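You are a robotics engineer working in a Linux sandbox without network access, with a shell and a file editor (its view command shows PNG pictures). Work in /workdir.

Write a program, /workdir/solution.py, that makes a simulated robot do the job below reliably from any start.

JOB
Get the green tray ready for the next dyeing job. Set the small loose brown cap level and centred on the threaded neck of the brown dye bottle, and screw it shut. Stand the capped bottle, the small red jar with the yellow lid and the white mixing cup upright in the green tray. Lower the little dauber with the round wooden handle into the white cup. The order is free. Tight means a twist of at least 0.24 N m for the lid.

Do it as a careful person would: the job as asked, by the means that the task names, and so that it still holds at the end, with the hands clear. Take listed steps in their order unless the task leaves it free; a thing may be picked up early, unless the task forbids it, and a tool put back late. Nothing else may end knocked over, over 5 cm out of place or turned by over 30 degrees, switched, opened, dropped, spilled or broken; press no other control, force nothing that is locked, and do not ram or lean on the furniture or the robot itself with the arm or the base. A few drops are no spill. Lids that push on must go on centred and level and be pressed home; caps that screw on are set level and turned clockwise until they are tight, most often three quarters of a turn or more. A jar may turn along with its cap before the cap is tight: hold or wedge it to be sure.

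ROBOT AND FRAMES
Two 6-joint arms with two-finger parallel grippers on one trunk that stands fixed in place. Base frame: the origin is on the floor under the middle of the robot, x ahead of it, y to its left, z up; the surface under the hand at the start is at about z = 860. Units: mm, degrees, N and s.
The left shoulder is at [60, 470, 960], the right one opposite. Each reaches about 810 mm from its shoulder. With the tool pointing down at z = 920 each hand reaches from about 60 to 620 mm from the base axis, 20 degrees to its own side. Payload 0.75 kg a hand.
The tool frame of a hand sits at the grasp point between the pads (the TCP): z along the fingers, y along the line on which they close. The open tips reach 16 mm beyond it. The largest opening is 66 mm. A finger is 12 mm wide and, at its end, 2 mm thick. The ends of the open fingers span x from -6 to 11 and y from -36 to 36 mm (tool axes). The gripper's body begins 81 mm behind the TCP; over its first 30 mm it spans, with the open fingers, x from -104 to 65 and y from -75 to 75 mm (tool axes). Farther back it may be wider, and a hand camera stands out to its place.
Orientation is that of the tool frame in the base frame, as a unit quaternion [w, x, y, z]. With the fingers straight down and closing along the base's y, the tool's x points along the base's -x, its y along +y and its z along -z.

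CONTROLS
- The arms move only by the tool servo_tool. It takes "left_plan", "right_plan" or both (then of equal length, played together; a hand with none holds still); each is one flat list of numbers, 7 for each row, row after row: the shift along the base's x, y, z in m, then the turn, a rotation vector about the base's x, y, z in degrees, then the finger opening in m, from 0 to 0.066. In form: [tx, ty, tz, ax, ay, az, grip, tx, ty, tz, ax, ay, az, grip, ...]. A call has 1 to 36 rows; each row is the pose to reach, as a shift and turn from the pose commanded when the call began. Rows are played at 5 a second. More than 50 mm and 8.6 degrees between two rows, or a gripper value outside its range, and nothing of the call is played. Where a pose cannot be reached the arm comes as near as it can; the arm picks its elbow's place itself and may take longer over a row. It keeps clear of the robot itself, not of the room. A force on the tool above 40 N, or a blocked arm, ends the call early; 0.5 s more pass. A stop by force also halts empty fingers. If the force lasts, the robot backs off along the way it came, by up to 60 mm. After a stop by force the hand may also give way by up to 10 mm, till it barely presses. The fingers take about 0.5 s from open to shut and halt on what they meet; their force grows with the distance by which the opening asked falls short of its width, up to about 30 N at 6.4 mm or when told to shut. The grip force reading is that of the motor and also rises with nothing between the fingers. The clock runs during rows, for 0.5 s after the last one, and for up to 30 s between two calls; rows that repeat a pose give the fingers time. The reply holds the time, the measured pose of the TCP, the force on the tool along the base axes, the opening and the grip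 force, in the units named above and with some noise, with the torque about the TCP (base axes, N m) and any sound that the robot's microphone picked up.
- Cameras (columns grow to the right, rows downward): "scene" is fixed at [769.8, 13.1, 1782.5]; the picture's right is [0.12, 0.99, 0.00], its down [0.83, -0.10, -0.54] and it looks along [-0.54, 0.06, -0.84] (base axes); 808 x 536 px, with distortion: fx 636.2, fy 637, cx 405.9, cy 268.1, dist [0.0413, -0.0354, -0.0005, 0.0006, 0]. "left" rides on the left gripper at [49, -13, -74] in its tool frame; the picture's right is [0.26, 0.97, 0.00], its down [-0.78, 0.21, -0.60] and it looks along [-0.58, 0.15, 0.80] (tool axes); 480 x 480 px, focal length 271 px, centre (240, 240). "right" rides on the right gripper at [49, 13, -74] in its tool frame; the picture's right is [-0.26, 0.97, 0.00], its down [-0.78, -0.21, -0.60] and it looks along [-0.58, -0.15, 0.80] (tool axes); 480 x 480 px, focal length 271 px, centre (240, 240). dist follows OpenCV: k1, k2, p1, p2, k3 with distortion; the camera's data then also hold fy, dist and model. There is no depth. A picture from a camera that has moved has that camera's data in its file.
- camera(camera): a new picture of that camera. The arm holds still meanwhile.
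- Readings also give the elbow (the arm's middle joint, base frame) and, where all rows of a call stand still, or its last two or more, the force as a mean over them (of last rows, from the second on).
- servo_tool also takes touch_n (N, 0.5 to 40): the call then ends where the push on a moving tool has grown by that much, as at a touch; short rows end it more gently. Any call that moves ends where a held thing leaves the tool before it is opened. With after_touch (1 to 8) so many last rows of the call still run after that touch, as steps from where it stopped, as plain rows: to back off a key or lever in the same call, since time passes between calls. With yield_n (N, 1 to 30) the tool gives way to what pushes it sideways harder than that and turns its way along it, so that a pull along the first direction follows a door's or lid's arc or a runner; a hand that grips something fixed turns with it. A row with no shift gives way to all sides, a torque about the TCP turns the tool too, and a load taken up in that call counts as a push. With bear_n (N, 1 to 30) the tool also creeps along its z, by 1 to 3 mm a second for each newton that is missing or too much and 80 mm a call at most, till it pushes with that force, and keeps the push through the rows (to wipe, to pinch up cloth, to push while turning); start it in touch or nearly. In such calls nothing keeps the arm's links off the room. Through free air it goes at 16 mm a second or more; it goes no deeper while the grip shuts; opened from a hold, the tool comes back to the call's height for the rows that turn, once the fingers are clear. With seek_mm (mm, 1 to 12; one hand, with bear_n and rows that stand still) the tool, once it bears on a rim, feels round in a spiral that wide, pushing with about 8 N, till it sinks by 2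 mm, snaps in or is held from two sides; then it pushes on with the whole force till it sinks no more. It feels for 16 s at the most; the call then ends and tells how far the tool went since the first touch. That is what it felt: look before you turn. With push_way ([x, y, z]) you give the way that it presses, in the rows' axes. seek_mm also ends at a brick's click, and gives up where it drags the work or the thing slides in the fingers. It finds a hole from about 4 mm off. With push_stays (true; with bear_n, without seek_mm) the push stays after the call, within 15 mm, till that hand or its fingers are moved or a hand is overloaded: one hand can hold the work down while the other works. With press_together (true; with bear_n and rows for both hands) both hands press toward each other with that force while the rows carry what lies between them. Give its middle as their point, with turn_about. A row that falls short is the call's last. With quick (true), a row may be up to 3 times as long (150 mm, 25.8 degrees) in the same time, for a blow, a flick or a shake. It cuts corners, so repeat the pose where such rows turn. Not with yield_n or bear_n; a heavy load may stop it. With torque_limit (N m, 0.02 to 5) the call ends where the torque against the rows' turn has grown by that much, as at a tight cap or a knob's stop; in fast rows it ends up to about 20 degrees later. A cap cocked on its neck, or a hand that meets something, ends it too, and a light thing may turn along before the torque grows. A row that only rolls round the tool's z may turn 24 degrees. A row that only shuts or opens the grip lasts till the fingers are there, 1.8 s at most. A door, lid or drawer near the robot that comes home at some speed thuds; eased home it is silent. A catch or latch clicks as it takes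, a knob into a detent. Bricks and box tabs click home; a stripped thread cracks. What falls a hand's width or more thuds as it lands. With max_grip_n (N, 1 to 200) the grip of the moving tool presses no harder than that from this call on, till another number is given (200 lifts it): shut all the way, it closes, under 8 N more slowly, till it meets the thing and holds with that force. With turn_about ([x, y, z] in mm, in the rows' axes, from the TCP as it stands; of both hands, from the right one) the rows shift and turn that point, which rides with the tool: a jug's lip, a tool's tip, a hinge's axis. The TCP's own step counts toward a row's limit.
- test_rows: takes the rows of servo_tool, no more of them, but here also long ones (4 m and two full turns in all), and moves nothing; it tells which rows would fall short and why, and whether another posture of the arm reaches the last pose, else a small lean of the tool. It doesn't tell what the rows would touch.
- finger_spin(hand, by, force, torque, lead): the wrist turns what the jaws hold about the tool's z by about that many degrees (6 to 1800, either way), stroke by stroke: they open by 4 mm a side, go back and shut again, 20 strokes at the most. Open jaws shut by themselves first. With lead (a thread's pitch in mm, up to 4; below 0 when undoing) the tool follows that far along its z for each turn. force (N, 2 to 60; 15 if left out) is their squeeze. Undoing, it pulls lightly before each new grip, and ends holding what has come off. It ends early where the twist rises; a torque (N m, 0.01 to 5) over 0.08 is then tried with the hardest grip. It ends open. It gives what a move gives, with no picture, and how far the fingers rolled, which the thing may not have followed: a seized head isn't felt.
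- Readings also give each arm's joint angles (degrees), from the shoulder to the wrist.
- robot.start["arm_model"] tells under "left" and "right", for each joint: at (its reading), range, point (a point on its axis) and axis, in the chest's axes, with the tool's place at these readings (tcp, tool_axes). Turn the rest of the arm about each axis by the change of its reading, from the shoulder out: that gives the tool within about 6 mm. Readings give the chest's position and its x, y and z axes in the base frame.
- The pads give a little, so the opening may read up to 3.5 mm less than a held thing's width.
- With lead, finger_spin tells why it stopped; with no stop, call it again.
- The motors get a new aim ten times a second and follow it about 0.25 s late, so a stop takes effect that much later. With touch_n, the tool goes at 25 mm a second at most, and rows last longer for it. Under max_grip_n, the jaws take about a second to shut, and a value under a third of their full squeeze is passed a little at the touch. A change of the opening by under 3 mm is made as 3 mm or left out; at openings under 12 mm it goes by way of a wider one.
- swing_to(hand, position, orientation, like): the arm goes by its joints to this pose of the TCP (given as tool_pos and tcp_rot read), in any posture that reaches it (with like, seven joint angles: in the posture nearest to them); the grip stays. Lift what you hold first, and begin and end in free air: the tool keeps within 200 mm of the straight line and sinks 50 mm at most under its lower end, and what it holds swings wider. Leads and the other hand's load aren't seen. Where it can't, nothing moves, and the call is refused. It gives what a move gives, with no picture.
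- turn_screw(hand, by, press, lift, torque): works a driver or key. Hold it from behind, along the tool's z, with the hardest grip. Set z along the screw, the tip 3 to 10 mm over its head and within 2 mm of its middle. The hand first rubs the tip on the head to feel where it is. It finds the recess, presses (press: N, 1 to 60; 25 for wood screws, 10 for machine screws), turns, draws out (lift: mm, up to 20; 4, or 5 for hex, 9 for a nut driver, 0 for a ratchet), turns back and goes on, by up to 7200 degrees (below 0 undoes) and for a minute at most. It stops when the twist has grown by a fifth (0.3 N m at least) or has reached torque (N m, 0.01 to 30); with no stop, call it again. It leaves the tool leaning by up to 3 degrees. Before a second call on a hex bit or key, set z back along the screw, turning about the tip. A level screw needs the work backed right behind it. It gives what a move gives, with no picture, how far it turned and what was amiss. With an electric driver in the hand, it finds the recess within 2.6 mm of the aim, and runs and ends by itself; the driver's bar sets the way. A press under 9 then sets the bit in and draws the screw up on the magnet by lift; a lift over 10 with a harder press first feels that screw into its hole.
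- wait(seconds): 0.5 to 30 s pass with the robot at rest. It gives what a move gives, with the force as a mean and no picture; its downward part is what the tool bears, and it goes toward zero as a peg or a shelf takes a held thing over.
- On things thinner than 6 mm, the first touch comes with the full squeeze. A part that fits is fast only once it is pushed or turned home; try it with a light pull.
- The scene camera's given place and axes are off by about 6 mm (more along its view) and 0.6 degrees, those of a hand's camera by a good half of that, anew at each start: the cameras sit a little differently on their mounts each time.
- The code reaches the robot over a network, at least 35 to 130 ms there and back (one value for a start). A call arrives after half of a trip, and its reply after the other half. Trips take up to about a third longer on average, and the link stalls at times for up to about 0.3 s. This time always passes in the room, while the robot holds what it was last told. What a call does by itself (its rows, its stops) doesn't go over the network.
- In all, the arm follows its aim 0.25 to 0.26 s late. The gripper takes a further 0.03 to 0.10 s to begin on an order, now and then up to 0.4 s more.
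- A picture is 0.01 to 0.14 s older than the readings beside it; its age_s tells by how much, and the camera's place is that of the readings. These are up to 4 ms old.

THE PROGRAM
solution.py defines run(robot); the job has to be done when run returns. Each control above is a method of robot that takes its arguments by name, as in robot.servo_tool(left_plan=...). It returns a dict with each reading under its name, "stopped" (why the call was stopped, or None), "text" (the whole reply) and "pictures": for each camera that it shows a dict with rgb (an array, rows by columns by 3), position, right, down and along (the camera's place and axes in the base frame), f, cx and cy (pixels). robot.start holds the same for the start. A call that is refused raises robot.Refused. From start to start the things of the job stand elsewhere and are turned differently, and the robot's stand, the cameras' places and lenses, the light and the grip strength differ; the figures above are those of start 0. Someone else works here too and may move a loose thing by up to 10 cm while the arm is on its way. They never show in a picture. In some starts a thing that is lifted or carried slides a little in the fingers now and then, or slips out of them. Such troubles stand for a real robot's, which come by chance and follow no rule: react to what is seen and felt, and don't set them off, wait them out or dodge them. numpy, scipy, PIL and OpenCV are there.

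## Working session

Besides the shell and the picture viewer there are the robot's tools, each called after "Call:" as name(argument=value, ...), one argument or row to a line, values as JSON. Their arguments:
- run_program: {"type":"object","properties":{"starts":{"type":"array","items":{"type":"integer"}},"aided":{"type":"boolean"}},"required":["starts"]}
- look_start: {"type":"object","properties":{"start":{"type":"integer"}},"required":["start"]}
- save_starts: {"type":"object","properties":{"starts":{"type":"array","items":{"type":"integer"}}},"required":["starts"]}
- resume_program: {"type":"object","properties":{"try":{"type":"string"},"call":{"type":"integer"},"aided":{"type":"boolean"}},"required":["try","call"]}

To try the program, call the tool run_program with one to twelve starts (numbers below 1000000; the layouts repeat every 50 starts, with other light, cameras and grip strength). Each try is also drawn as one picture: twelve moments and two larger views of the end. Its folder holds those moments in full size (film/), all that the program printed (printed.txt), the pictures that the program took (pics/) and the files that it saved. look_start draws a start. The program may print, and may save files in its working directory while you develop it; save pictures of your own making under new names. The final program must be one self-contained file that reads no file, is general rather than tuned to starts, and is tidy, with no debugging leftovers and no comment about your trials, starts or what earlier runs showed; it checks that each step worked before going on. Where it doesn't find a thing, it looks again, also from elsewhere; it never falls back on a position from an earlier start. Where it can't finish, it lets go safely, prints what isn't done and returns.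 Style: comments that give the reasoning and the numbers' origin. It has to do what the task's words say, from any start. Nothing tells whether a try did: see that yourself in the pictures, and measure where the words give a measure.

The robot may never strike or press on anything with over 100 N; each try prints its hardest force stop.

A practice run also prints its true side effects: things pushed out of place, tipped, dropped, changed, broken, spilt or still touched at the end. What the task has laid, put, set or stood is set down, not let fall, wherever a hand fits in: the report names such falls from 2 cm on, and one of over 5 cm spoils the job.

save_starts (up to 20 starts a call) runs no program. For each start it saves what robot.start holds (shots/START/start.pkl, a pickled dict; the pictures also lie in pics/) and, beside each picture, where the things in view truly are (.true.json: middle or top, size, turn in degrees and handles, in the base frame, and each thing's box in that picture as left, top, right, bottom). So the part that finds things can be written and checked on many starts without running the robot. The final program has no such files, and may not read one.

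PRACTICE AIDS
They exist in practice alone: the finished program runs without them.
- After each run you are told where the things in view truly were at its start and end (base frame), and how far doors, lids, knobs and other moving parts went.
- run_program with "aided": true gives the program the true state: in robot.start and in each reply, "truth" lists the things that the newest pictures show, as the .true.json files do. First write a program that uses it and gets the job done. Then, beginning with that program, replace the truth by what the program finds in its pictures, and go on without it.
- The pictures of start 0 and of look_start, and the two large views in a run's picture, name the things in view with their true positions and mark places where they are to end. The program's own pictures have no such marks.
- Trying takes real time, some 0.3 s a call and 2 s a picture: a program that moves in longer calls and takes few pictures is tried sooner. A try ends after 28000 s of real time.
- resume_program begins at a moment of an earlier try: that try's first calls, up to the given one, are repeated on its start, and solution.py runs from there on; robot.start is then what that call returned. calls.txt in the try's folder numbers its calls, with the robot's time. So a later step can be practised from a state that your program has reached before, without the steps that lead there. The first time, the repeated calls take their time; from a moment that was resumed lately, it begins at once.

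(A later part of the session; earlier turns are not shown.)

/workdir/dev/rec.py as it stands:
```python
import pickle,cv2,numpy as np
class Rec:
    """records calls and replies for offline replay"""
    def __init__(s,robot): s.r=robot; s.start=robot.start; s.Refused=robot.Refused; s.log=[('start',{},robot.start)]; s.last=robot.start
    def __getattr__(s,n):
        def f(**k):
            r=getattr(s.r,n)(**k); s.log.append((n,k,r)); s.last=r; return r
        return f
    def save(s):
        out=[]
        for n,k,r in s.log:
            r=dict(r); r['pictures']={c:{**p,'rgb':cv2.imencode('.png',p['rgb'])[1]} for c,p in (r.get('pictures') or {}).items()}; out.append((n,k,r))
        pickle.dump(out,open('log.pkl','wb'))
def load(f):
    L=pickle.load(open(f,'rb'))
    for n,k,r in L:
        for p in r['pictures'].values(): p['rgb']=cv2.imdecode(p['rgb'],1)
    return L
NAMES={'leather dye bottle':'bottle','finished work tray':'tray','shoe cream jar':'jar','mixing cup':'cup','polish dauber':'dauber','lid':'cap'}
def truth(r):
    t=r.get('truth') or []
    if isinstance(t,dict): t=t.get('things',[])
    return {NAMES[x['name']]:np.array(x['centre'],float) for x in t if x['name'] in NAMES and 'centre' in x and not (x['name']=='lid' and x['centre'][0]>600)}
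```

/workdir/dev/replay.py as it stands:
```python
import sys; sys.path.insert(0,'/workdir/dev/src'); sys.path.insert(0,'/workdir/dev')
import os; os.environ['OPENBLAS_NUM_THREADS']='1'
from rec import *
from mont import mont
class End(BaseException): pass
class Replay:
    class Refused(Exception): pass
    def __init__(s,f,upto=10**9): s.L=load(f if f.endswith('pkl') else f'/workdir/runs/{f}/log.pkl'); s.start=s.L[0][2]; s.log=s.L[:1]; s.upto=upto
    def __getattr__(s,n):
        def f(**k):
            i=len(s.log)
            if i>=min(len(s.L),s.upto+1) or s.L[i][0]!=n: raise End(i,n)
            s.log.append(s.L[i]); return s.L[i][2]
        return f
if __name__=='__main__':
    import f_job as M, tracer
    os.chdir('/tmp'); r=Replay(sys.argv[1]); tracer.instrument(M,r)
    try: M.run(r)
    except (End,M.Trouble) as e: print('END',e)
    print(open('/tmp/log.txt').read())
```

```bash
cd /workdir && sed -n 1420,1800p solution.py
```

```text
    def above(self, arm, aim):
        for _ in range(2):
            lowest = carry(arm.pose_at(aim), hand(arm.opening))[:, 2].min()
            aim = arm.within_reach(moved(aim, UP * max(0, ABOVE_ALL - lowest)))
        return aim

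    def travel(self, arm, aim):
        arm.move(self.above(arm, arm.aim), self.above(arm, aim), aim, step=30)

    def park(self, *arms):
        """Takes hands back to their own side, out of the other's way and the scene camera's view."""
        for arm in arms:
            aim = aim_at([*arm.shoulder[:2] + [240, 0], BENCH + 260])
            if norm(arm.aim[:3] - aim[:3]) > 30:
                self.travel(arm, aim)

    def other(self, arm):
        return self.arms[arm is self.arms[0]]

    # Looking.

    def shoot(self, arm=None):
        """A picture by this arm's camera, or by the scene camera."""
        name = arm.side if arm else 'scene'
        view = View(self.robot.camera(camera=name)['pictures'][name], arm)
        view.place(np.r_[self.world.state[self.world.slots[name]], np.zeros(6)])
        view.mask_robot(self.arms)
        self.wood[name] = view.take_colours(self.world.front, self.wood[name])
        return view

    def viewpoint(self, arm, target, height, tilt, roll):
        """An aim that has the target in the part of the picture above the fingers, or None."""
        for tilt in range(tilt, 66, 5):
            aim = aim_at([*(target + arm.shoulder)[:2] / 2, BENCH + height], tilt, roll)
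            for _ in range(8):
                camera = arm.pose_at(aim) @ arm.camera
                ray = camera[:3, :3] @ [0, -0.35, 1]
                hit = camera[:3, 3] + ray * (BENCH - camera[2, 3]) / min(ray[2], -0.2)
                aim[:2] += 0.5 * (target - hit)[:2]
            if arm.reaches(aim) and aim[0] < 620:   # tall machines stand farther back
                return aim
        return None

    def tour(self, turn):
        """Pictures by all cameras, from other places at each turn.

        The postures are varied so that the joints' errors can be told apart.
        """
        world, views = self.world, [self.shoot()]
        world.find_tray(views)
        middle = world.place(world.tray) if world.tray.rests else np.array([430, -100, BENCH])
        middle = middle + min(turn, 1) * about_z(137.5 * turn) @ [40, 0, 0]
        for arm in self.arms:
            arm.opening = WIDE
            for back, out, height, tilt, roll in ((60, 250, 320, 0, 0), (60, 0, 320, 0, 0), (0, 0, 270, 0, 80),
                                                  (0, 0, 220, 20, 0), (0, 0, 270, 0, -80)):
                aim = self.viewpoint(arm, middle + [-back, out * np.sign(arm.shoulder[1]), 0], height, tilt, roll)
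                if aim is not None:
                    arm.move(aim, step=30)
                    views.append(self.shoot(arm))
            self.park(arm)
        return views

    def calibrate(self, views):
        """Fits the errors of arms and cameras to the tray and to each hand's own fingers."""
        world = self.world
        world.find_tray(views)
        # Before calibration the tray may appear 60 mm off in a hand's picture.
        sightings = [sighting for view in views if world.tray.rests
                     and (sighting := world.sight_tray(view, 60)).score > 0.15]
        if not set(self.arms) <= {sighting.view.arm for sighting in sightings}:
            raise Trouble('the tray is not seen by both hands')
        world.fit(sightings, (12, 6, 3), final=False)
        sightings = [Sighting(sighting.view, world.tray) for sighting in sightings]
        sightings += [Sighting(view, world.fingers[view.name]) for view in views if view.arm]
        world.fit(sightings, (10, 6, 3, 2), final=False)
        for view in views:
            view.mask_robot(self.arms)
        for arm in self.arms:
            if max(world.sight_tray(view, 1).score for view in views if view.arm is arm) < 0.6:
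                raise Trouble(f"the {arm.side} hand's pictures do not fit the tray")
        return sightings

    def survey(self, turn):
        """Finds everything afresh."""
        world = self.world
        self.park(*self.arms)
        world.forget()
        views = self.tour(turn)
        sightings = self.calibrate(views)
        world.map_clutter(views)    # for now only to learn where the bench begins
        for thing in world.loose:
            world.find(views, thing)
        sightings += [sighting for view, thing in product(views, world.resting())
                      if (sighting := world.sight(view, thing)).score > SURE]
        world.fit(sightings)
        world.map_clutter(views)
        # What three surveys in a row do not show may be hidden or gone: the rest is done meanwhile.
        self.searches = self.searches + 1 if world.missing() else 0
        if 0 < self.searches < 3:
            raise Trouble(f'the {world.missing()[0].name} is not found')

    def expect(self, thing, score):
        """Raises the alarm if a thing scores too little where it should be.

        If a survey has since found it at that very place, the picture was to
        blame, and the bar is lowered.
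        """
        place = self.world.foot(thing)
        false = sum(other is thing and norm(place - there) < 10 for other, there in self.alarms)
        if score < 0.22 - 0.12 * false:
            self.alarms.append((thing, place))
            raise Trouble(f'the {thing.name} is not seen where it should be')

    def look(self, arm, thing, measure=True):
        """Makes sure that a thing stands where it is thought to, and measures its place anew."""
        view = self.look_at_load(arm) if arm.hold else self.shoot(arm)
        sighting = self.world.sight(view, thing, half=7 if measure else 4)
        self.expect(thing, sighting.score)
        if measure and sighting.score > 0.15:
            self.shift(thing, self.world.foot(thing))
            self.world.fit([sighting])
        return view

    def look_at_load(self, arm):
        self.feel_load(arm)
        view = self.shoot(arm)
        self.world.find_load(view, arm.hold)
        return view

    def feel_load(self, arm):
        if not arm.holds():
            raise Trouble(f'the fingers are {arm.width:.0f} mm apart: they do not hold the {arm.hold.thing.name}')

    def check(self, view):
        """Makes sure, by a hand's picture and the scene camera, that nothing has been moved."""
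        world, views = self.world, [view, self.shoot()]
        held = [arm.hold.thing for arm in self.arms if arm.hold]
        for thing in [thing for thing in world.resting() if thing not in held]:
            sightings = [world.sight(view, thing) for view in views]
            if any(sighting.share > 0.9 for sighting in sightings):
                self.expect(thing, max(sighting.score for sighting in sightings))
        here = max((world.sight_tray(view, 6) for view in views), key=lambda sighting: sighting.share)
        if here.share > 0.5:
            # Slid along itself the tray still fits in part, but clearly better elsewhere.
            self.expect(world.tray, here.score * (here.score > 0.8 * world.sight_tray(here.view, 60).score))

    def shift(self, thing, foot):
        """Notes a thing's new place, and that of what rides in or on it."""
        change = foot - self.world.foot(thing)
        for each in self.planner.with_partner(thing):
            self.world.put(each, moved(self.world.place(each), change))

    # Taking and setting down.

    def take(self, hold, roll):
        """Closes in on a thing in two steps, looking at each, since it may be moved meanwhile."""
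        arm, thing, world = hold.arm, hold.thing, self.world
        arm.opening = hold.grasp.opening
        self.travel(arm, hold.approach(world.place(thing), roll)[0])
        self.check(self.look(arm, thing))
        arm.settle(hold.approach(world.place(thing), roll)[1], aside=2.5, height=4)
        view = self.look(arm, thing, measure=False)
        arm.settle(hold.aim(world.place(thing), roll))
        arm.grip(0)
        arm.hold, hold.pattern = hold, view.pattern(thing.parts, arm.pose @ hold.mount)
        self.feel_load(arm)

    def back_off(self, arm):
        arm.move(*[arm.short_of(arm.aim, share) for share in (0.5, 1)], step=15)

    def let_go(self, arm):
        hold, arm.hold = arm.hold, None
        arm.grip(hold.grasp.opening)
        self.back_off(arm)

    def lift(self, hold):
        """Notes that the thing, with what rides on it, has left its place; returns the riders' offsets."""
        world = self.world
        load = {each: world.foot(each) - world.foot(hold.thing) for each in self.planner.with_partner(hold.thing)}
        hold.trail = [hold.arm.aim]
        world.placed -= {hold.thing}
        for each in load:
            each.rests = False
        world.pick_up(hold)
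        return load

    def carry_to(self, hold, foot, roll):
        """One leg of a carry. If the thing has slid down, the hand first rises to make up for it."""
        arm, aim = hold.arm, hold.arm.within_reach(hold.aim(foot, roll))
        if arm.aim[2] < aim[2] - 6:
            arm.move(arm.within_reach(at_level(arm.aim, aim[2])), step=12)
        arm.move(aim, step=20)
        hold.trail.append(aim)

    def set_down(self, hold, place, roll):
        """Lowers the load by feel and returns where its foot is."""
        arm, aim = hold.arm, hold.aim(place, roll)
        if arm.aim[2] > aim[2] + 24:
            arm.settle(arm.within_reach(at_level(aim, arm.aim[2])), aside=2.5, height=5)
            arm.move(moved(aim, 12 * UP), step=12)
        arm.lower(moved(aim, -35 * UP))     # far enough even if a slide was misjudged
        return np.r_[carry(arm.pose, hold.foot)[:2], place[2]]

    def bring(self, move):
        hold, arm = move.hold, move.hold.arm
        self.park(self.other(arm))
        self.take(hold, move.rolls[0])
        load = self.lift(hold)
        # In short legs: each makes up for the arm's changing sag and for any slide in the
        # fingers, so that a load hanging low can't shove anything as far as 50 mm.
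        aims = move.path[:1] + between(move.path, 48)
        for foot, roll in [(carry(arm.pose_at(aim), hold.foot), aim[4]) for aim in aims]:
            self.carry_to(hold, foot, roll)
            view = self.look_at_load(arm)
        self.check(view)
        foot = self.set_down(hold, move.place, move.rolls[1])
        for each, offset in load.items():
            self.world.put(each, foot + offset)
        self.world.placed |= {hold.thing}
        self.let_go(arm)
        self.look(arm, hold.thing)

    def turn_over(self, move):
        """Takes a fallen thing, turns it in the air and sets it down by feel."""
        hold, arm = move.hold, move.hold.arm
        self.park(self.other(arm))
        self.take(hold, move.rolls[0])
        self.lift(hold)
        for aim in move.path:
            arm.move(aim, step=15)
            hold.trail.append(aim)
        self.feel_load(arm)
        arm.lower(moved(hold.aim(move.place, move.rolls[1]), -12 * UP))
        self.let_go(arm)

    def take_back(self, hold):
        """Carries a load back the way it came and lowers it by feel."""
        arm, away = hold.arm, norm((hold.arm.aim - hold.trail[0])[:2]) > 15
        # A bottle that has slid till the fingers hold its neck hangs some 45 mm lower.
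        level = arm.aim[2] + 45 * (away and not arm.holds())
        arm.move(*[arm.within_reach(at_level(aim, max(aim[2], level))) for aim in [arm.aim, *hold.trail[::-1]]],
                 step=15)
        arm.lower(moved(hold.trail[0], -12 * UP))

    def recover(self):
        """After trouble: sets any load down where it came from, and frees both hands."""
        # The upper hand leaves first: the lower one could not rise past it.
        for arm in sorted(self.arms, key=lambda arm: -arm.aim[2]):
            hold = arm.hold
            if hold and not arm.empty() and not hold.thing.rests:
                self.take_back(hold)
            if hold:
                self.let_go(arm)
            elif arm.aim[2] < ABOVE_ALL - 30:
                self.back_off(arm)
            self.park(arm)

    # The cap.

    def seat(self, plan):
        """Sets the cap on the neck and lets go, so that it drops level before it is turned."""
        world, hold, arm = self.world, plan.turner, plan.turner.arm
        self.park(self.other(arm))
        self.take(hold, plan.roll)
        start = world.place(world.cap)
        self.lift(hold)
        self.carry_to(hold, start + UP * (NECK_TOP + 35), plan.roll)
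        self.carry_to(hold, world.place(world.bottle) + UP * (NECK_TOP + 50), 0)
        view = self.look(arm, world.bottle)
        mouth = self.find_neck(view, world.place(world.bottle))
        # The cap has about 1 mm of play. Later tries feel round the measured place by as much.
        for turn in range(10):
            arm.move(hold.aim(mouth + UP * 7, 0), step=12)
            mouth = self.find_neck(self.look_at_load(arm), world.place(world.neck))
            aim = hold.aim(mouth + (turn > 1) * about_z(137.5 * turn) @ [0.2 * turn, 0, 0], 0)
            arm.settle(moved(aim, 3 * UP), aside=0.6, height=1.5)
            arm.lower(moved(aim, -14 * UP), step=3)
            if arm.aim[2] < aim[2] - 6:     # it meets the thread 9 mm down
                self.turned = 0.0
                world.put(world.cap, np.r_[carry(arm.pose, hold.foot)[:2], world.seat(world.cap)[2]])
                self.let_go(arm)
                self.look(arm, world.cap)
                return
        raise Trouble('the cap does not go onto the neck')

    def find_neck(self, view, foot):
        """Measures the neck's collar in a picture that shows the cap too, so most errors cancel."""
        world = self.world
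        world.assume(world.neck, np.r_[world.on_floor(foot), 0, 0, 0], [3, 3, 1.5, 0, 0, 0])
        world.fit([Sighting(view, world.neck)], (4, 3, 2, 1.5))
        return world.place(world.neck) + UP * NECK_TOP

    def screw(self, plan):
        """One hand holds the bottle from the side while the other turns the cap from above."""
        world, turner, steadier = self.world, plan.turner.arm, plan.steadier.arm
        # At this roll the turning hand's camera, its lowest part, is farthest from the other hand.
        place = world.place(world.bottle)
        middle = wrapped(turner.heading(place) - steadier.heading(place) + 180)
        self.park(turner)
        self.take(plan.steadier, 0)
        self.shift(world.bottle, place)     # the level view judges the distance poorly
        self.take(plan.turner, middle - 90)
        self.tighten(turner)
        self.let_go(turner)
        self.look(turner, world.cap)
        world.put(world.bottle, world.on_floor(world.place(world.cap)))
        self.park(turner)
        self.let_go(steadier)

    def tighten(self, arm):
        """Half turns, till the twist has grown by 0.35 N m: that leaves a margin over the 0.24 asked."""
        for _ in range(5):
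            stroke = arm.twist(180, PITCH, torque_limit=0.35)
            self.turned += stroke
            if arm.stopped:
                self.world.tight = 'torque' in arm.stopped and self.turned > 180
                if self.world.tight:
                    return
                self.turned += arm.twist(-stroke, PITCH)    # undone, it can drop level again
                raise Trouble('the cap jams')
            arm.grip(40)
            arm.twist(-stroke)
            arm.grip(0)
            self.feel_load(arm)
        raise Trouble('the cap does not get tight')

    # The whole of it.

    def work(self):
        for _ in range(16):
            if not self.world.undone():
                return
            step = self.planner.next_step()
            if isinstance(step, Move) and step.hold.thing in self.world.fallen():
                self.turn_over(step)
                return      # only a survey can tell how it has come to rest
            if isinstance(step, Move):
                self.bring(step)
            elif self.world.seated(self.world.cap):
                self.screw(step)
            else:
                self.seat(step)

    def give_up(self):
        try:
            self.recover()
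        except Trouble as trouble:
            print(f'Letting go where the hands are: {trouble}.')
            for arm in self.arms:
                with suppress(Trouble):
                    self.release(arm)
        print('Not done:', ', '.join(thing.name for thing in self.world.undone()) or 'the last check')

    def release(self, arm):
        """The last resort: lowers any load straight down till it stands, and opens."""
        if arm.hold:
            arm.lower(arm.hold.aim(self.world.on_floor(carry(arm.pose, arm.hold.foot)), arm.aim[4]))
            self.let_go(arm)


def run(robot):
    """Surveys and works in turns. The job is done only when a fresh survey shows it so."""
    job = Job(robot)
    for turn in range(14):
        try:
            job.recover()
            job.survey(turn)
            if not job.world.undone():
                print('Done: bottle shut tight; bottle, jar and cup in the tray; dauber in the cup.')
                return
            job.work()
        except (Trouble, ValueError, cv2.error) as trouble:     # the last two: pictures that make no sense
            print(f'Looking again: {trouble}.')
    job.give_up()
```

Call:
run_program(
  starts=[32,33,34,35,36,37,38,39],
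)

```text
start 32: the program ran to its end; ended at 577 s after 301 calls; force stops 0; side effects: none; picture: runs/037_start32/film.png
truly, at the start (base frame, mm): leather dye bottle middle [243.0, -98.0, 924.0], turned 9.0 degrees; finished work tray top [405.0, -300.0, 863.0], turned 90.0 degrees; shoe cream jar middle [466.0, 89.0, 890.0], turned -31.0 degrees; mixing cup middle [244.0, -468.0, 898.0], turned -41.0 degrees; polish dauber middle [295.0, -301.0, 895.0], turned 138.0 degrees; finished work tray middle [405.0, -300.0, 872.0], turned 90.0 degrees; lid middle [260.0, -200.0, 868.0], turned 90.0 degrees; dusty shoe middle [551.0, 570.0, 902.0], turned -86.0 degrees; polish tin middle [520.0, -370.0, 872.0], turned -61.0 degrees; polish tin middle [520.0, -455.0, 872.0], turned -25.0 degrees; buckle drawer middle [385.0, 484.0, 740.0], slid to 0.0 (shut 0.0, open 336.0)
truly, at the end (base frame, mm): leather dye bottle middle [404.0, -220.0, 928.0], turned -3.0 degrees; finished work tray top [405.0, -300.0, 863.0], turned 90.0 degrees; shoe cream jar middle [406.0, -296.0, 894.0], turned -94.0 degrees; mixing cup middle [403.0, -372.0, 902.0], turned -17.0 degrees; polish dauber middle [404.0, -371.0, 903.0], turned 118.0 degrees; lid middle [404.0, -220.0, 988.0], turned -129.0 degrees; finished work tray middle [405.0, -300.0, 872.0], turned 90.0 degrees; polish tin middle [520.0, -455.0, 872.0], turned -25.0 degrees; polish tin middle [520.0, -370.0, 872.0], turned -61.0 degrees; dusty shoe middle [551.0, 570.0, 902.0], turned -86.0 degrees
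truly, parts that move: buckle drawer slides from 0 (shut) to 336 (open) mm: 0 at the start, 0 to 0 on the way, 0 at the end; brush drawer slides from 0 (shut) to 336 (open) mm: 0 at the start, 0 to 0 on the way, 0 at the end; sealer timer dial turns from 0 (shut) to 180 (open) degrees: 0 at the start, 0 to 0 on the way, 0 at the end; dye drawer slides from 0 (shut) to 336 (open) mm: 0 at the start, 0 to 0 on the way, 0 at the end; polish drawer slides from 0 (shut) to 336 (open) mm: 0 at the start, 0 to 0 on the way, 0 at the end; heel tip drawer slides from 0 (shut) to 336 (open) mm: 0 at the start, 0 to 0 on the way, 0 at the end
Done: bottle shut tight; bottle, jar and cup in the tray; dauber in the cup.

start 33: the program ran to its end; ended at 503 s after 274 calls; force stops 0; side effects: none; picture: runs/037_start33/film.png
truly, at the start (base frame, mm): leather dye bottle middle [448.0, 134.0, 924.0], turned -135.0 degrees; finished work tray top [412.0, -50.0, 863.0], turned 90.0 degrees; shoe cream jar middle [567.0, 292.0, 890.0], turned -168.0 degrees; mixing cup middle [281.0, -195.0, 898.0], turned 9.0 degrees; polish dauber middle [270.0, -30.0, 895.0], turned 76.0 degrees; lid middle [267.0, 50.0, 868.0], turned 90.0 degrees; finished work tray middle [412.0, -50.0, 872.0], turned 90.0 degrees; polish tin middle [527.0, -120.0, 872.0], turned -61.0 degrees; open polish tin middle [537.0, 80.0, 867.0], turned -90.0 degrees; polish tin middle [527.0, -205.0, 872.0], turned -25.0 degrees; polish drawer middle [435.0, 116.0, 740.0], slid to 0.0 (shut 0.0, open 336.0)
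truly, at the end (base frame, mm): leather dye bottle middle [411.0, 28.0, 928.0], turned -146.0 degrees; finished work tray top [412.0, -50.0, 863.0], turned 90.0 degrees; shoe cream jar middle [411.0, -47.0, 894.0], turned 156.0 degrees; mixing cup middle [412.0, -126.0, 902.0], turned 15.0 degrees; polish dauber middle [413.0, -125.0, 903.0], turned 57.0 degrees; brush drawer middle [435.0, -353.0, 740.0], slid to 0.0 (shut 0.0, open 336.0); polish tin middle [527.0, -205.0, 872.0], turned -25.0 degrees; dusty shoe middle [601.0, 670.0, 902.0], turned -86.0 degrees
truly, parts that move: polish drawer slides from 0 (shut) to 336 (open) mm: 0 at the start, 0 to 0 on the way, 0 at the end; brush drawer slides from 0 (shut) to 336 (open) mm: 0 at the start, 0 to 0 on the way, 0 at the end; sealer timer dial turns from 0 (shut) to 180 (open) degrees: 0 at the start, 0 to 0 on the way, 0 at the end; foil stamper switch turns from 0 (shut) to 70 (open) degrees: 0 at the start, 0 to 0 on the way, 0 at the end; dye drawer slides from 0 (shut) to 336 (open) mm: 0 at the start, 0 to 0 on the way, 0 at the end; foil stamper ram slides from 0 (shut) to 40 (open) mm: 0 at the start, 0 to 0 on the way, 0 at the end
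Done: bottle shut tight; bottle, jar and cup in the tray; dauber in the cup.

start 34: the program ran to its end; ended at 494 s after 265 calls; force stops 0; side effects: none; picture: runs/037_start34/film.png
truly, at the start (base frame, mm): leather dye bottle middle [365.0, 266.0, 924.0], turned -85.0 degrees; finished work tray top [405.0, -26.0, 863.0], turned 90.0 degrees; shoe cream jar middle [550.0, 190.0, 890.0], turned -163.0 degrees; mixing cup middle [314.0, -240.0, 898.0], turned 93.0 degrees; polish dauber middle [273.0, 8.0, 895.0], turned 47.0 degrees; lid middle [260.0, 74.0, 868.0], turned 90.0 degrees; finished work tray middle [405.0, -26.0, 872.0], turned 90.0 degrees; polish tin middle [520.0, -96.0, 872.0], turned -61.0 degrees; polish tin middle [520.0, -181.0, 872.0], turned -25.0 degrees; open polish tin middle [530.0, 104.0, 867.0], turned -90.0 degrees; brush drawer middle [385.0, -203.0, 740.0], slid to 0.0 (shut 0.0, open 336.0); polish drawer middle [385.0, 266.0, 740.0], slid to 0.0 (shut 0.0, open 336.0)
truly, at the end (base frame, mm): leather dye bottle middle [403.0, 55.0, 928.0], turned -100.0 degrees; finished work tray top [405.0, -26.0, 863.0], turned 90.0 degrees; shoe cream jar middle [404.0, -23.0, 894.0], turned 171.0 degrees; mixing cup middle [402.0, -96.0, 902.0], turned 93.0 degrees; polish dauber middle [402.0, -95.0, 903.0], turned 25.0 degrees; polish tin middle [520.0, -181.0, 872.0], turned -25.0 degrees; faded bag flap middle [650.0, 410.0, 862.0], turned -90.0 degrees; polish drawer middle [385.0, 266.0, 740.0], slid to 0.0 (shut 0.0, open 336.0); ribbon reel middle [680.0, -441.0, 875.0], turned -90.0 degrees
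truly, parts that move: brush drawer slides from 0 (shut) to 336 (open) mm: 0 at the start, 0 to 0 on the way, 0 at the end; polish drawer slides from 0 (shut) to 336 (open) mm: 0 at the start, 0 to 0 on the way, 0 at the end; sealer timer dial turns from 0 (shut) to 180 (open) degrees: 0 at the start, 0 to 0 on the way, 0 at the end; sealer arm turns from 0 (shut) to 38 (open) degrees: -0 at the start, -0 to -0 on the way, -0 at the end; dye drawer slides from 0 (shut) to 336 (open) mm: 0 at the start, 0 to 0 on the way, 0 at the end
Done: bottle shut tight; bottle, jar and cup in the tray; dauber in the cup.

start 35: the program ran to its end; ended at 508 s after 282 calls; force stops 0; side effects: none; picture: runs/037_start35/film.png
truly, at the start (base frame, mm): leather dye bottle middle [359.0, 147.0, 924.0], turned 170.0 degrees; finished work tray top [455.0, -76.0, 863.0], turned 90.0 degrees; shoe cream jar middle [394.0, 241.0, 890.0], turned -134.0 degrees; mixing cup middle [371.0, -302.0, 898.0], turned 169.0 degrees; polish dauber middle [349.0, -210.0, 895.0], turned -138.0 degrees; lid middle [310.0, 24.0, 868.0], turned 90.0 degrees; finished work tray middle [455.0, -76.0, 872.0], turned 90.0 degrees; open polish tin middle [580.0, 54.0, 867.0], turned -90.0 degrees; polish tin middle [570.0, -231.0, 872.0], turned -25.0 degrees; polish tin middle [570.0, -146.0, 872.0], turned -61.0 degrees; polish drawer middle [435.0, 116.0, 740.0], slid to 0.0 (shut 0.0, open 336.0)
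truly, at the end (base frame, mm): leather dye bottle middle [455.0, -74.0, 928.0], turned 155.0 degrees; finished work tray top [455.0, -76.0, 863.0], turned 90.0 degrees; shoe cream jar middle [454.0, 5.0, 894.0], turned -153.0 degrees; mixing cup middle [455.0, -152.0, 902.0], turned -171.0 degrees; polish dauber middle [457.0, -151.0, 903.0], turned -149.0 degrees; brush drawer middle [435.0, -353.0, 740.0], slid to 0.0 (shut 0.0, open 336.0); dusty shoe middle [601.0, 670.0, 902.0], turned -86.0 degrees; polish tin middle [570.0, -231.0, 872.0], turned -25.0 degrees; lid middle [455.0, -74.0, 988.0], turned 170.0 degrees
truly, parts that move: polish drawer slides from 0 (shut) to 336 (open) mm: 0 at the start, 0 to 0 on the way, 0 at the end; brush drawer slides from 0 (shut) to 336 (open) mm: 0 at the start, 0 to 0 on the way, 0 at the end; dye drawer slides from 0 (shut) to 336 (open) mm: 0 at the start, 0 to 0 on the way, 0 at the end; sealer timer dial turns from 0 (shut) to 180 (open) degrees: 0 at the start, 0 to 0 on the way, 0 at the end; foil stamper switch turns from 0 (shut) to 70 (open) degrees: 0 at the start, 0 to 0 on the way, 0 at the end; sealer arm turns from 0 (shut) to 38 (open) degrees: -0 at the start, -0 to -0 on the way, -0 at the end
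Done: bottle shut tight; bottle, jar and cup in the tray; dauber in the cup.

start 36: the program ran to its end; ended at 1069 s after 457 calls; force stops 0; side effects: dye cup is still touched; picture: runs/037_start36/film.png
truly, at the start (base frame, mm): leather dye bottle middle [389.0, 130.0, 924.0], turned -108.0 degrees; finished work tray top [369.0, -150.0, 863.0], turned 90.0 degrees; shoe cream jar middle [506.0, 125.0, 890.0], turned -23.0 degrees; mixing cup middle [264.0, -379.0, 898.0], turned 67.0 degrees; polish dauber middle [265.0, -146.0, 895.0], turned 124.0 degrees; finished work tray middle [369.0, -150.0, 872.0], turned 90.0 degrees; polish tin middle [484.0, -305.0, 872.0], turned -25.0 degrees; polish tin middle [484.0, -220.0, 872.0], turned -61.0 degrees; dusty shoe middle [551.0, 570.0, 902.0], turned -86.0 degrees; lid middle [224.0, -50.0, 868.0], turned 90.0 degrees
truly, at the end (base frame, mm): leather dye bottle middle [389.0, 130.0, 924.0], turned -108.0 degrees; finished work tray top [369.0, -150.0, 863.0], turned 90.0 degrees; shoe cream jar middle [371.0, -147.0, 894.0], turned -71.0 degrees; mixing cup middle [291.0, -481.0, 1088.0], turned 41.0 degrees; polish dauber middle [285.0, -483.0, 1089.0], turned 58.0 degrees; polish tin middle [484.0, -305.0, 872.0], turned -25.0 degrees; dusty shoe middle [551.0, 570.0, 902.0], turned -86.0 degrees; polish tin middle [484.0, -220.0, 872.0], turned -61.0 degrees; finished work tray middle [369.0, -150.0, 872.0], turned 90.0 degrees; ribbon reel middle [644.0, -450.0, 875.0], turned -90.0 degrees; ribbon reel middle [644.0, -565.0, 875.0], turned -90.0 degrees
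truly, parts that move: brush drawer slides from 0 (shut) to 336 (open) mm: 0 at the start, 0 to 0 on the way, 0 at the end; polish drawer slides from 0 (shut) to 336 (open) mm: 0 at the start, 0 to 0 on the way, 0 at the end; sealer timer dial turns from 0 (shut) to 180 (open) degrees: 0 at the start, 0 to 0 on the way, 0 at the end; foil stamper switch turns from 0 (shut) to 70 (open) degrees: 0 at the start, 0 to 0 on the way, 0 at the end; buckle drawer slides from 0 (shut) to 336 (open) mm: 0 at the start, 0 to 0 on the way, 0 at the end
Looking again: the dauber is not seen where it should be.
Looking again: the right hand's pictures do not fit the tray.
Looking again: the right hand's pictures do not fit the tray.
Looking again: the right hand's pictures do not fit the tray.
Looking again: the right hand's pictures do not fit the tray.
Looking again: the dauber is not found.
Looking again: the right hand's pictures do not fit the tray.
Looking again: the right hand's pictures do not fit the tray.
Looking again: the right hand's pictures do not fit the tray.
Looking again: the right hand's pictures do not fit the tray.
Looking again: the right hand's pictures do not fit the tray.
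Looking again: the right hand's pictures do not fit the tray.
Looking again: the right hand's pictures do not fit the tray.
Looking again: the dauber is not found.
Not done: cup, dauber, cap, bottle

start 37: the program ran to its end; ended at 518 s after 270 calls; force stops 0; side effects: none; picture: runs/037_start37/film.png
truly, at the start (base frame, mm): leather dye bottle middle [468.0, 196.0, 924.0], turned -125.0 degrees; finished work tray top [455.0, -69.0, 863.0], turned 90.0 degrees; shoe cream jar middle [366.0, 229.0, 890.0], turned -114.0 degrees; mixing cup middle [385.0, -254.0, 898.0], turned -8.0 degrees; polish dauber middle [306.0, -78.0, 895.0], turned -103.0 degrees; lid middle [310.0, 31.0, 868.0], turned 90.0 degrees; finished work tray middle [455.0, -69.0, 872.0], turned 90.0 degrees; polish tin middle [570.0, -224.0, 872.0], turned -25.0 degrees; polish tin middle [570.0, -139.0, 872.0], turned -61.0 degrees; open polish tin middle [580.0, 61.0, 867.0], turned -90.0 degrees; polish drawer middle [435.0, 66.0, 740.0], slid to 0.0 (shut 0.0, open 336.0)
truly, at the end (base frame, mm): leather dye bottle middle [453.0, -68.0, 928.0], turned -144.0 degrees; finished work tray top [455.0, -69.0, 863.0], turned 90.0 degrees; shoe cream jar middle [454.0, 11.0, 894.0], turned -124.0 degrees; mixing cup middle [450.0, -147.0, 902.0], turned 6.0 degrees; polish dauber middle [452.0, -146.0, 903.0], turned -123.0 degrees; brush drawer middle [435.0, -403.0, 740.0], slid to 0.0 (shut 0.0, open 336.0); dusty shoe middle [601.0, 620.0, 902.0], turned -86.0 degrees; polish tin middle [570.0, -224.0, 872.0], turned -25.0 degrees; lid middle [453.0, -68.0, 988.0], turned 15.0 degrees
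truly, parts that move: polish drawer slides from 0 (shut) to 336 (open) mm: 0 at the start, 0 to 0 on the way, 0 at the end; brush drawer slides from 0 (shut) to 336 (open) mm: 0 at the start, 0 to 0 on the way, 0 at the end; buckle drawer slides from 0 (shut) to 336 (open) mm: 0 at the start, 0 to 0 on the way, 0 at the end; dye drawer slides from 0 (shut) to 336 (open) mm: 0 at the start, 0 to 0 on the way, 0 at the end; sealer timer dial turns from 0 (shut) to 180 (open) degrees: 0 at the start, 0 to 0 on the way, 0 at the end; sealer arm turns from 0 (shut) to 38 (open) degrees: -0 at the start, -0 to -0 on the way, -0 at the end
Done: bottle shut tight; bottle, jar and cup in the tray; dauber in the cup.

start 38: the program ran to its end; ended at 580 s after 327 calls; force stops 0; side effects: none; picture: runs/037_start38/film.png
truly, at the start (base frame, mm): leather dye bottle middle [357.0, 57.0, 924.0], turned 39.0 degrees; finished work tray top [405.0, -125.0, 863.0], turned 90.0 degrees; shoe cream jar middle [409.0, 281.0, 890.0], turned -134.0 degrees; mixing cup middle [276.0, -346.0, 898.0], turned -97.0 degrees; polish dauber middle [226.0, -153.0, 895.0], turned 74.0 degrees; finished work tray middle [405.0, -125.0, 872.0], turned 90.0 degrees; lid middle [260.0, -25.0, 868.0], turned 90.0 degrees; polish tin middle [520.0, -195.0, 872.0], turned -61.0 degrees; polish tin middle [520.0, -280.0, 872.0], turned -25.0 degrees; dusty shoe middle [551.0, 670.0, 902.0], turned -86.0 degrees; buckle drawer middle [385.0, 584.0, 740.0], slid to 0.0 (shut 0.0, open 336.0)
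truly, at the end (base frame, mm): leather dye bottle middle [405.0, -44.0, 928.0], turned 29.0 degrees; finished work tray top [405.0, -125.0, 863.0], turned 90.0 degrees; shoe cream jar middle [407.0, -122.0, 894.0], turned 169.0 degrees; mixing cup middle [405.0, -196.0, 902.0], turned -77.0 degrees; polish dauber middle [405.0, -196.0, 903.0], turned 50.0 degrees; polish tin middle [520.0, -280.0, 872.0], turned -25.0 degrees; dusty shoe middle [551.0, 670.0, 902.0], turned -86.0 degrees; polish tin middle [520.0, -195.0, 872.0], turned -61.0 degrees; finished work tray middle [405.0, -125.0, 872.0], turned 90.0 degrees
truly, parts that move: buckle drawer slides from 0 (shut) to 336 (open) mm: 0 at the start, 0 to 0 on the way, 0 at the end; brush drawer slides from 0 (shut) to 336 (open) mm: 0 at the start, 0 to 0 on the way, 0 at the end; polish drawer slides from 0 (shut) to 336 (open) mm: 0 at the start, 0 to 0 on the way, 0 at the end; sealer timer dial turns from 0 (shut) to 180 (open) degrees: 0 at the start, 0 to 0 on the way, 0 at the end; foil stamper switch turns from 0 (shut) to 70 (open) degrees: 0 at the start, 0 to 0 on the way, 0 at the end; heel tip drawer slides from 0 (shut) to 336 (open) mm: 0 at the start, 0 to 0 on the way, 0 at the end; dye drawer slides from 0 (shut) to 336 (open) mm: 0 at the start, 0 to 0 on the way, 0 at the end
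Done: bottle shut tight; bottle, jar and cup in the tray; dauber in the cup.

start 39: the program ran to its end; ended at 674 s after 373 calls; force stops 0; side effects: none; picture: runs/037_start39/film.png
truly, at the start (base frame, mm): leather dye bottle middle [292.0, -11.0, 924.0], turned 160.0 degrees; finished work tray top [405.0, -229.0, 863.0], turned 90.0 degrees; shoe cream jar middle [520.0, 96.0, 890.0], turned 176.0 degrees; mixing cup middle [286.0, -222.0, 898.0], turned -80.0 degrees; polish dauber middle [220.0, -337.0, 895.0], turned -1.0 degrees; finished work tray middle [405.0, -229.0, 872.0], turned 90.0 degrees; lid middle [260.0, -129.0, 868.0], turned 90.0 degrees; polish tin middle [520.0, -299.0, 872.0], turned -61.0 degrees; dusty shoe middle [551.0, 620.0, 902.0], turned -86.0 degrees; polish tin middle [520.0, -384.0, 872.0], turned -25.0 degrees; buckle drawer middle [385.0, 535.0, 740.0], slid to 0.0 (shut 0.0, open 336.0)
truly, at the end (base frame, mm): leather dye bottle middle [405.0, -225.0, 928.0], turned 156.0 degrees; finished work tray top [405.0, -229.0, 863.0], turned 90.0 degrees; shoe cream jar middle [405.0, -147.0, 894.0], turned 158.0 degrees; mixing cup middle [405.0, -307.0, 902.0], turned -110.0 degrees; polish dauber middle [406.0, -306.0, 903.0], turned -16.0 degrees; lid middle [405.0, -225.0, 988.0], turned 143.0 degrees; polish tin middle [520.0, -384.0, 872.0], turned -25.0 degrees; finished work tray middle [405.0, -229.0, 872.0], turned 90.0 degrees; polish tin middle [520.0, -299.0, 872.0], turned -61.0 degrees
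truly, parts that move: buckle drawer slides from 0 (shut) to 336 (open) mm: 0 at the start, 0 to 0 on the way, 0 at the end; brush drawer slides from 0 (shut) to 336 (open) mm: 0 at the start, 0 to 0 on the way, 0 at the end; sealer timer dial turns from 0 (shut) to 180 (open) degrees: 0 at the start, 0 to 0 on the way, 0 at the end; foil stamper switch turns from 0 (shut) to 70 (open) degrees: 0 at the start, 0 to 0 on the way, 0 at the end; sealer arm turns from 0 (shut) to 38 (open) degrees: -0 at the start, -0 to -0 on the way, -0 at the end; polish drawer slides from 0 (shut) to 336 (open) mm: 0 at the start, 0 to 0 on the way, 0 at the end; heel tip drawer slides from 0 (shut) to 336 (open) mm: 0 at the start, 0 to 0 on the way, 0 at the end; dye drawer slides from 0 (shut) to 336 (open) mm: 0 at the start, 0 to 0 on the way, 0 at the end
Done: bottle shut tight; bottle, jar and cup in the tray; dauber in the cup.
```

```bash
cd /workdir; ls runs/037_start36 runs/037_start36/pics | head -120; sed -n 1,140p runs/037_start36/calls.txt | cut -c1-200
```

```text
runs/037_start36:
calls.txt
film
film.png
pics
printed.txt
solution.py

runs/037_start36/pics:
000_left.json
000_left.png
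000_right.json
000_right.png
000_scene.json
000_scene.png
003_scene.json
003_scene.png
006_left.json
006_left.png
008_left.json
008_left.png
011_left.json
011_left.png
013_left.json
013_left.png
016_left.json
016_left.png
020_right.json
020_right.png
023_right.json
023_right.png
026_right.json
026_right.png
028_right.json
028_right.png
031_right.json
031_right.png
036_left.json
036_left.png
037_scene.json
037_scene.png
039_left.json
039_left.png
046_left.json
046_left.png
050_left.json
050_left.png
052_left.json
052_left.png
055_left.json
055_left.png
057_left.json
057_left.png
059_left.json
059_left.png
062_left.json
062_left.png
063_scene.json
063_scene.png
076_left.json
076_left.png
080_right.json
080_right.png
081_scene.json
081_scene.png
083_right.json
083_right.png
089_right.json
089_right.png
091_right.json
091_right.png
093_right.json
093_right.png
095_right.json
095_right.png
098_right.json
098_right.png
100_right.json
100_right.png
102_right.json
102_right.png
103_scene.json
103_scene.png
114_right.json
114_right.png
117_right.json
117_right.png
118_scene.json
118_scene.png
120_right.json
120_right.png
125_right.json
125_right.png
128_right.json
128_right.png
130_right.json
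130_right.png
132_right.json
132_right.png
134_right.json
134_right.png
136_right.json
136_right.png
138_right.json
138_right.png
139_scene.json
139_scene.png
150_right.json
150_right.png
152_right.json
152_right.png
153_scene.json
153_scene.png
155_right.json
155_right.png
160_right.json
160_right.png
163_right.json
163_right.png
165_right.json
1 2.8 s servo_tool
2 4.8 s servo_tool
3 4.8 s camera
4 9.9 s servo_tool
5 10.0 s camera
6 12.8 s servo_tool
7 12.9 s camera
8 16.9 s servo_tool
9 17.0 s camera
10 21.1 s servo_tool
11 21.2 s camera
12 25.4 s servo_tool
13 25.5 s camera
14 30.6 s servo_tool
15 32.7 s servo_tool
16 32.8 s camera
17 36.1 s servo_tool
18 36.1 s camera
19 43.0 s servo_tool
20 43.1 s camera
21 47.1 s servo_tool
22 47.2 s camera
23 51.2 s servo_tool
24 51.3 s camera
25 58.7 s servo_tool
26 85.9 s servo_tool
27 86.0 s camera
28 86.2 s camera
29 88.3 s servo_tool
30 88.4 s camera
31 90.7 s servo_tool
32 92.1 s servo_tool
33 93.2 s servo_tool
34 95.4 s servo_tool
35 96.8 s servo_tool
36 96.9 s camera
37 99.3 s servo_tool
38 101.1 s servo_tool
39 101.2 s camera
40 103.1 s servo_tool
41 103.2 s camera
42 105.8 s servo_tool
43 105.8 s camera
44 107.7 s servo_tool
45 107.8 s camera
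46 109.6 s servo_tool
47 109.7 s camera
48 111.6 s servo_tool
49 111.7 s camera
50 112.5 s camera
51 115.0 s servo_tool
52 117.0 s servo_tool
53 118.7 s servo_tool
54 120.5 s servo_tool
55 122.3 s servo_tool
56 124.1 s servo_tool
57 125.9 s servo_tool
58 127.7 s servo_tool
59 129.1 s servo_tool
60 131.9 s servo_tool
61 131.9 s camera
62 139.1 s servo_tool
63 145.5 s servo_tool
64 145.6 s camera
65 145.8 s camera
66 148.1 s servo_tool
67 148.1 s camera
68 150.4 s servo_tool
69 152.1 s servo_tool
70 154.1 s servo_tool
71 155.4 s servo_tool
72 155.5 s camera
73 157.9 s servo_tool
74 158.0 s camera
75 159.7 s servo_tool
76 159.8 s camera
77 161.5 s servo_tool
78 161.6 s camera
79 163.2 s servo_tool
80 163.3 s camera
81 165.0 s servo_tool
82 165.1 s camera
83 166.8 s servo_tool
84 166.9 s camera
85 167.1 s camera
86 169.1 s servo_tool
87 170.8 s servo_tool
88 172.6 s servo_tool
89 174.5 s servo_tool
90 176.3 s servo_tool
91 178.1 s servo_tool
92 179.9 s servo_tool
93 181.1 s servo_tool
94 183.9 s servo_tool
95 184.0 s camera
96 188.9 s servo_tool
97 188.9 s camera
98 189.1 s camera
99 191.8 s servo_tool
100 191.9 s camera
101 194.1 s servo_tool
102 195.3 s servo_tool
103 197.3 s servo_tool
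104 198.7 s servo_tool
105 198.8 s camera
106 201.0 s servo_tool
107 201.1 s camera
108 203.0 s servo_tool
109 203.0 s camera
110 204.9 s servo_tool
111 205.0 s camera
112 207.3 s servo_tool
113 207.4 s camera
114 209.3 s servo_tool
115 209.4 s camera
116 211.2 s servo_tool
117 211.3 s camera
118 211.5 s camera
119 213.1 s servo_tool
120 214.9 s servo_tool
121 216.6 s servo_tool
122 218.4 s servo_tool
123 220.2 s servo_tool
124 222.0 s servo_tool
125 223.8 s servo_tool
126 225.0 s servo_tool
127 227.8 s servo_tool
128 227.9 s camera
129 231.6 s servo_tool
130 231.7 s camera
131 231.8 s camera
132 234.5 s servo_tool
133 234.6 s camera
134 236.8 s servo_tool
135 238.0 s servo_tool
136 241.0 s servo_tool
137 242.4 s servo_tool
138 242.5 s camera
139 244.6 s servo_tool
140 244.7 s camera
```

View /workdir/runs/037_start36/film.png

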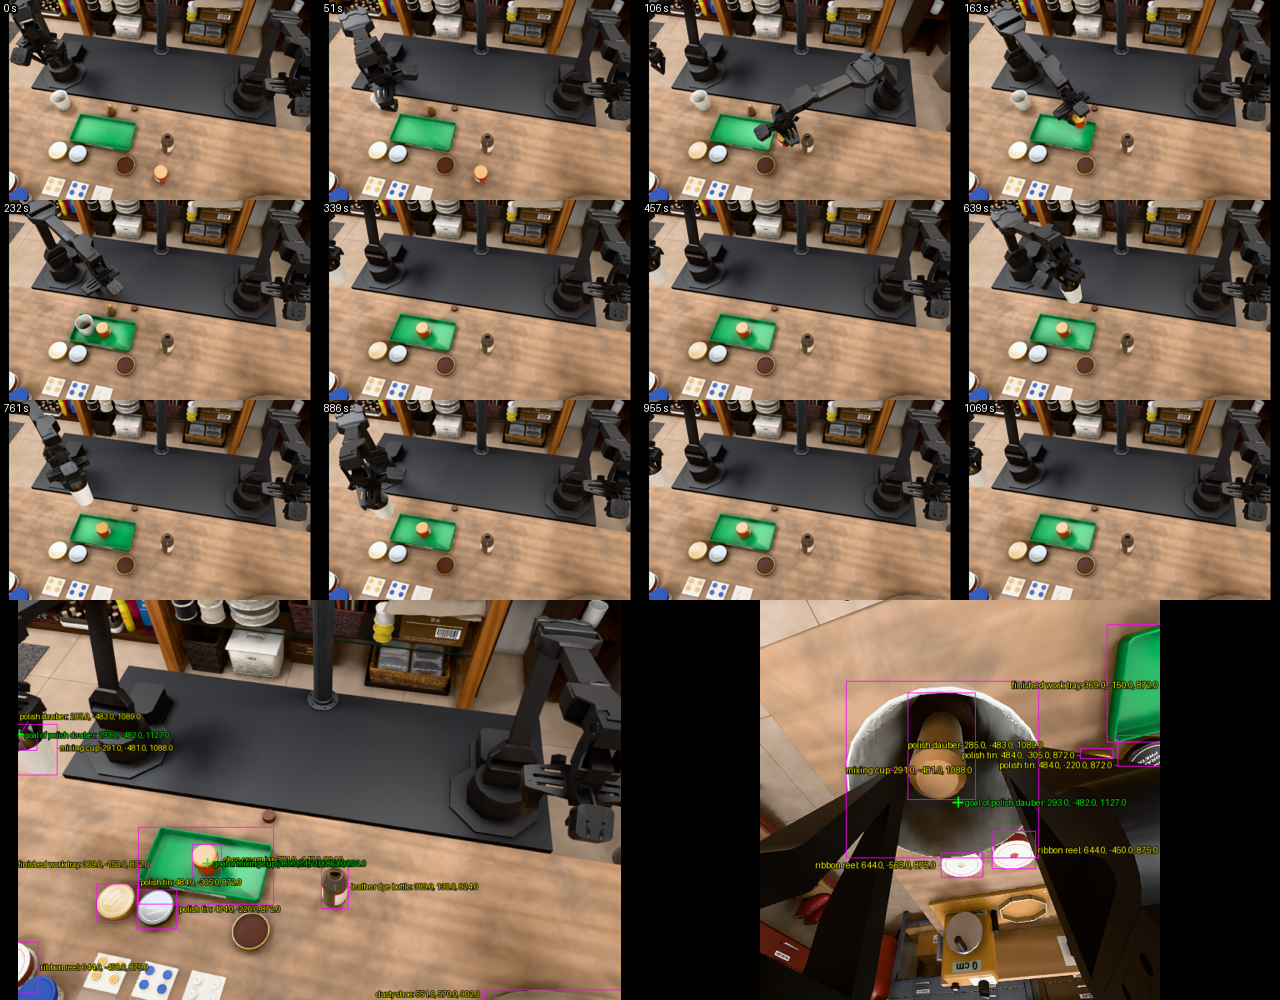

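```bash
cd /workdir && sed -n 138,200p runs/037_start36/calls.txt | cut -c1-200 | tr '\n' ';'; ls runs/037_start36/pics | grep png | sed -n 52,85p | tr '\n' ' '; cat dev/pics.py; cat dev/stub.sh; cat dev/devrun.py | head -80; cat dev/t47.py
```

```text
138 242.5 s camera;139 244.6 s servo_tool;140 244.7 s camera;141 246.4 s servo_tool;142 246.4 s camera;143 248.1 s servo_tool;144 248.2 s camera;145 249.8 s servo_tool;146 249.9 s camera;147 250.6 s camera;148 253.5 s servo_tool;149 255.3 s servo_tool;150 257.1 s servo_tool;151 258.8 s servo_tool;152 260.7 s servo_tool;153 262.5 s servo_tool;154 264.3 s servo_tool;155 270.1 s servo_tool;156 272.9 s servo_tool;157 273.0 s camera;158 276.8 s servo_tool;159 276.9 s camera;160 281.8 s servo_tool;161 281.9 s camera;162 284.8 s servo_tool;163 284.8 s camera;164 288.8 s servo_tool;165 288.9 s camera;166 292.9 s servo_tool;167 293.0 s camera;168 297.2 s servo_tool;169 297.3 s camera;170 302.3 s servo_tool;171 305.2 s servo_tool;172 305.3 s camera;173 308.5 s servo_tool;174 308.6 s camera;175 316.2 s servo_tool;176 316.3 s camera;177 321.7 s servo_tool;178 321.8 s camera;179 325.9 s servo_tool;180 326.0 s camera;181 333.3 s servo_tool;182 338.6 s camera;183 343.8 s servo_tool;184 343.9 s camera;185 346.7 s servo_tool;186 346.8 s camera;187 350.8 s servo_tool;188 350.9 s camera;189 354.9 s servo_tool;190 354.9 s camera;191 359.2 s servo_tool;192 359.3 s camera;193 364.5 s servo_tool;194 366.3 s servo_tool;195 366.3 s camera;196 369.6 s servo_tool;197 369.6 s camera;198 376.4 s servo_tool;199 376.5 s camera;200 381.9 s servo_tool;153_scene.png 155_right.png 160_right.png 163_right.png 165_right.png 167_right.png 169_right.png 170_scene.png 181_right.png 183_scene.png 185_left.png 187_left.png 189_left.png 192_left.png 194_left.png 197_right.png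 200_right.png 202_right.png 204_right.png 207_right.png 209_scene.png 211_left.png 213_left.png 215_left.png 217_left.png 220_left.png 223_right.png 225_right.png 227_right.png 230_right.png 232_right.png 234_scene.png 236_left.png 238_left.png import cv2,numpy as np,sys
run=sys.argv[1]; names=sys.argv[2:]
ims=[]
for n in names:
    im=cv2.imread(f'/workdir/runs/{run}/pics/{n}.png')
    im=cv2.resize(im,(400*im.shape[1]//im.shape[0],400))
    if im.shape[1]>400:
        o=(im.shape[1]-400)//2; im=im[:,o:o+400].copy()
    cv2.putText(im,n,(5,20),0,0.7,(0,0,255),2); ims.append(im)
ims+=[ims[0]*0]*(-len(ims)%4)
cv2.imwrite('/workdir/dev/v.png',np.vstack([np.hstack(ims[k:k+4]) for k in range(0,len(ims),4)]))
#!/bin/bash
printf "import sys; sys.path.insert(0,'/workdir/dev'); sys.path.insert(0,'/workdir/dev/src')\nfrom devrun import run\n" > /workdir/solution.py
import json,traceback,os
import f_job as M
from tracer import instrument
from rec import *
def topple(J,name,rng,lift=None,turn=None,part=0.0):
    """development only: lifts a thing, leans it and lets it fall"""
    W=J.world; th=getattr(W,name); P=J.planner; here=W.place(th).copy()
    spots=sorted(P.spots(th),key=lambda s:np.linalg.norm(s-here)*0.3+rng.uniform(0,60)-0.3*s[0])
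    m=next(m for s in spots if (m:=P.move(th,s))); h=m.hold; a=h.arm; J.park(J.other(a)); J.take(h,m.rolls[0]); J.lift(h)
    a.move(*m.path,step=20)
    if lift: a.move(a.within_reach(M.moved(h.aim(m.place,m.rolls[1]),M.UP*lift)))
    for k in range(200):
        d=rng.uniform(0,6.28); T=turn if turn is not None else 55
        aim=a.aim+[0,0,0,T*np.cos(d),0,T*np.sin(d)*0.8]
        if a.reaches(aim) and M.carry(a.pose_at(aim),M.hand(66))[:,2].min()>900 and a.solve(aim)[0][4]>15: a.move(aim); break
    a.hold=None; a.grip(66 if name!='cup' else 40); J.robot.wait(seconds=2); a.move(a.short_of(a.aim,1)); J.park(a)
    M.log('TOPPLED',name,[(t['centre'],t.get('tilt')) for t in J.robot.camera(camera='scene').get('truth',[]) if NAMES.get(t['name'])==name])
def run(robot):
    start=int(os.getcwd().split('start')[-1].split('_')[0]); mode=eval(open('/workdir/dev/mode.txt').read()); now=None
    if not('arm_model' in robot.start and robot.start['time_s']<0.01):
        now=robot.start; robot=Rec(robot); robot.start=load('/workdir/runs/%s/log.pkl'%mode['from'])[0][2]; robot.log=[('start',{},robot.start),('now',{},now)]
    else: robot=Rec(robot)
    log=instrument(M,robot); todo=mode.get(start,mode.get('all',[]))
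    try:
        J=M.Job(robot); rng=np.random.default_rng(start+mode.get('seed',0))
        if now:
            for a in J.arms: a.note(now); a.sent=a.read[:3,:3]
            J.world.tight=mode.get('tight',False); J.world.placed=frozenset(getattr(J.world,n) for n in mode.get('placed',[]))
        for k,t in enumerate(todo):
            if t=='stop': J.world.forget(); J.tour(0); return
            if t=="work": M.Job=lambda r:J; M.run(robot); continue
            J.survey(0)
            topple(J,*t[:1],rng,*t[1:])
        M.Job=lambda r:J
        M.run(robot)
    except M.Trouble as t: print(t)
    except Exception: print(traceback.format_exc()[-600:])
    finally: robot.save(); pickle.dump(M.LOADS,open('loads.pkl','wb')); open('sights.txt','w').write(repr(M.SIGHTS))
from replay import *
np.set_printoptions(precision=1,suppress=True,linewidth=200)
L=pickle.load(open(f'/workdir/runs/{sys.argv[1]}/log.pkl','rb'))
for i in range(int(sys.argv[2]),int(sys.argv[3])+1):
    n,k,r=L[i]
    if n!='servo_tool': continue
    s='left' if 'left_plan' in k else 'right'; P=np.reshape(k[s+'_plan'],(-1,7))
    print(i,len(P),'cmd',P[-1,:3]*1000,'pos',np.array(r[s+'_tool_pos']),'F',np.array(r[s+'_ft_force']),'J',np.array(r[s+'_joint angles']),truth(r).get(sys.argv[4]))
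```

```bash
cd /workdir && python3 dev/pics.py 037_start36 150_right 155_right 160_right 163_right 167_right 169_right 170_scene 181_right; cat runs/037_start36/pics/169_right.json; cat runs/037_start36/pics/181_right.json
```

```text
{"position": [329.3, -248.9, 1088.0], "right": [-0.4506, 0.8913, -0.0513], "down": [0.722, 0.3975, 0.5663], "along": [0.5251, 0.2181, -0.8226], "f": 271.2, "cx": 240.0, "cy": 240.0, "age_s": 0.05}{"position": [331.2, -249.1, 1079.7], "right": [-0.456, 0.8882, -0.0567], "down": [0.7282, 0.409, 0.5498], "along": [0.5115, 0.2093, -0.8333], "f": 271.2, "cx": 240.0, "cy": 240.0, "age_s": 0.043}
```

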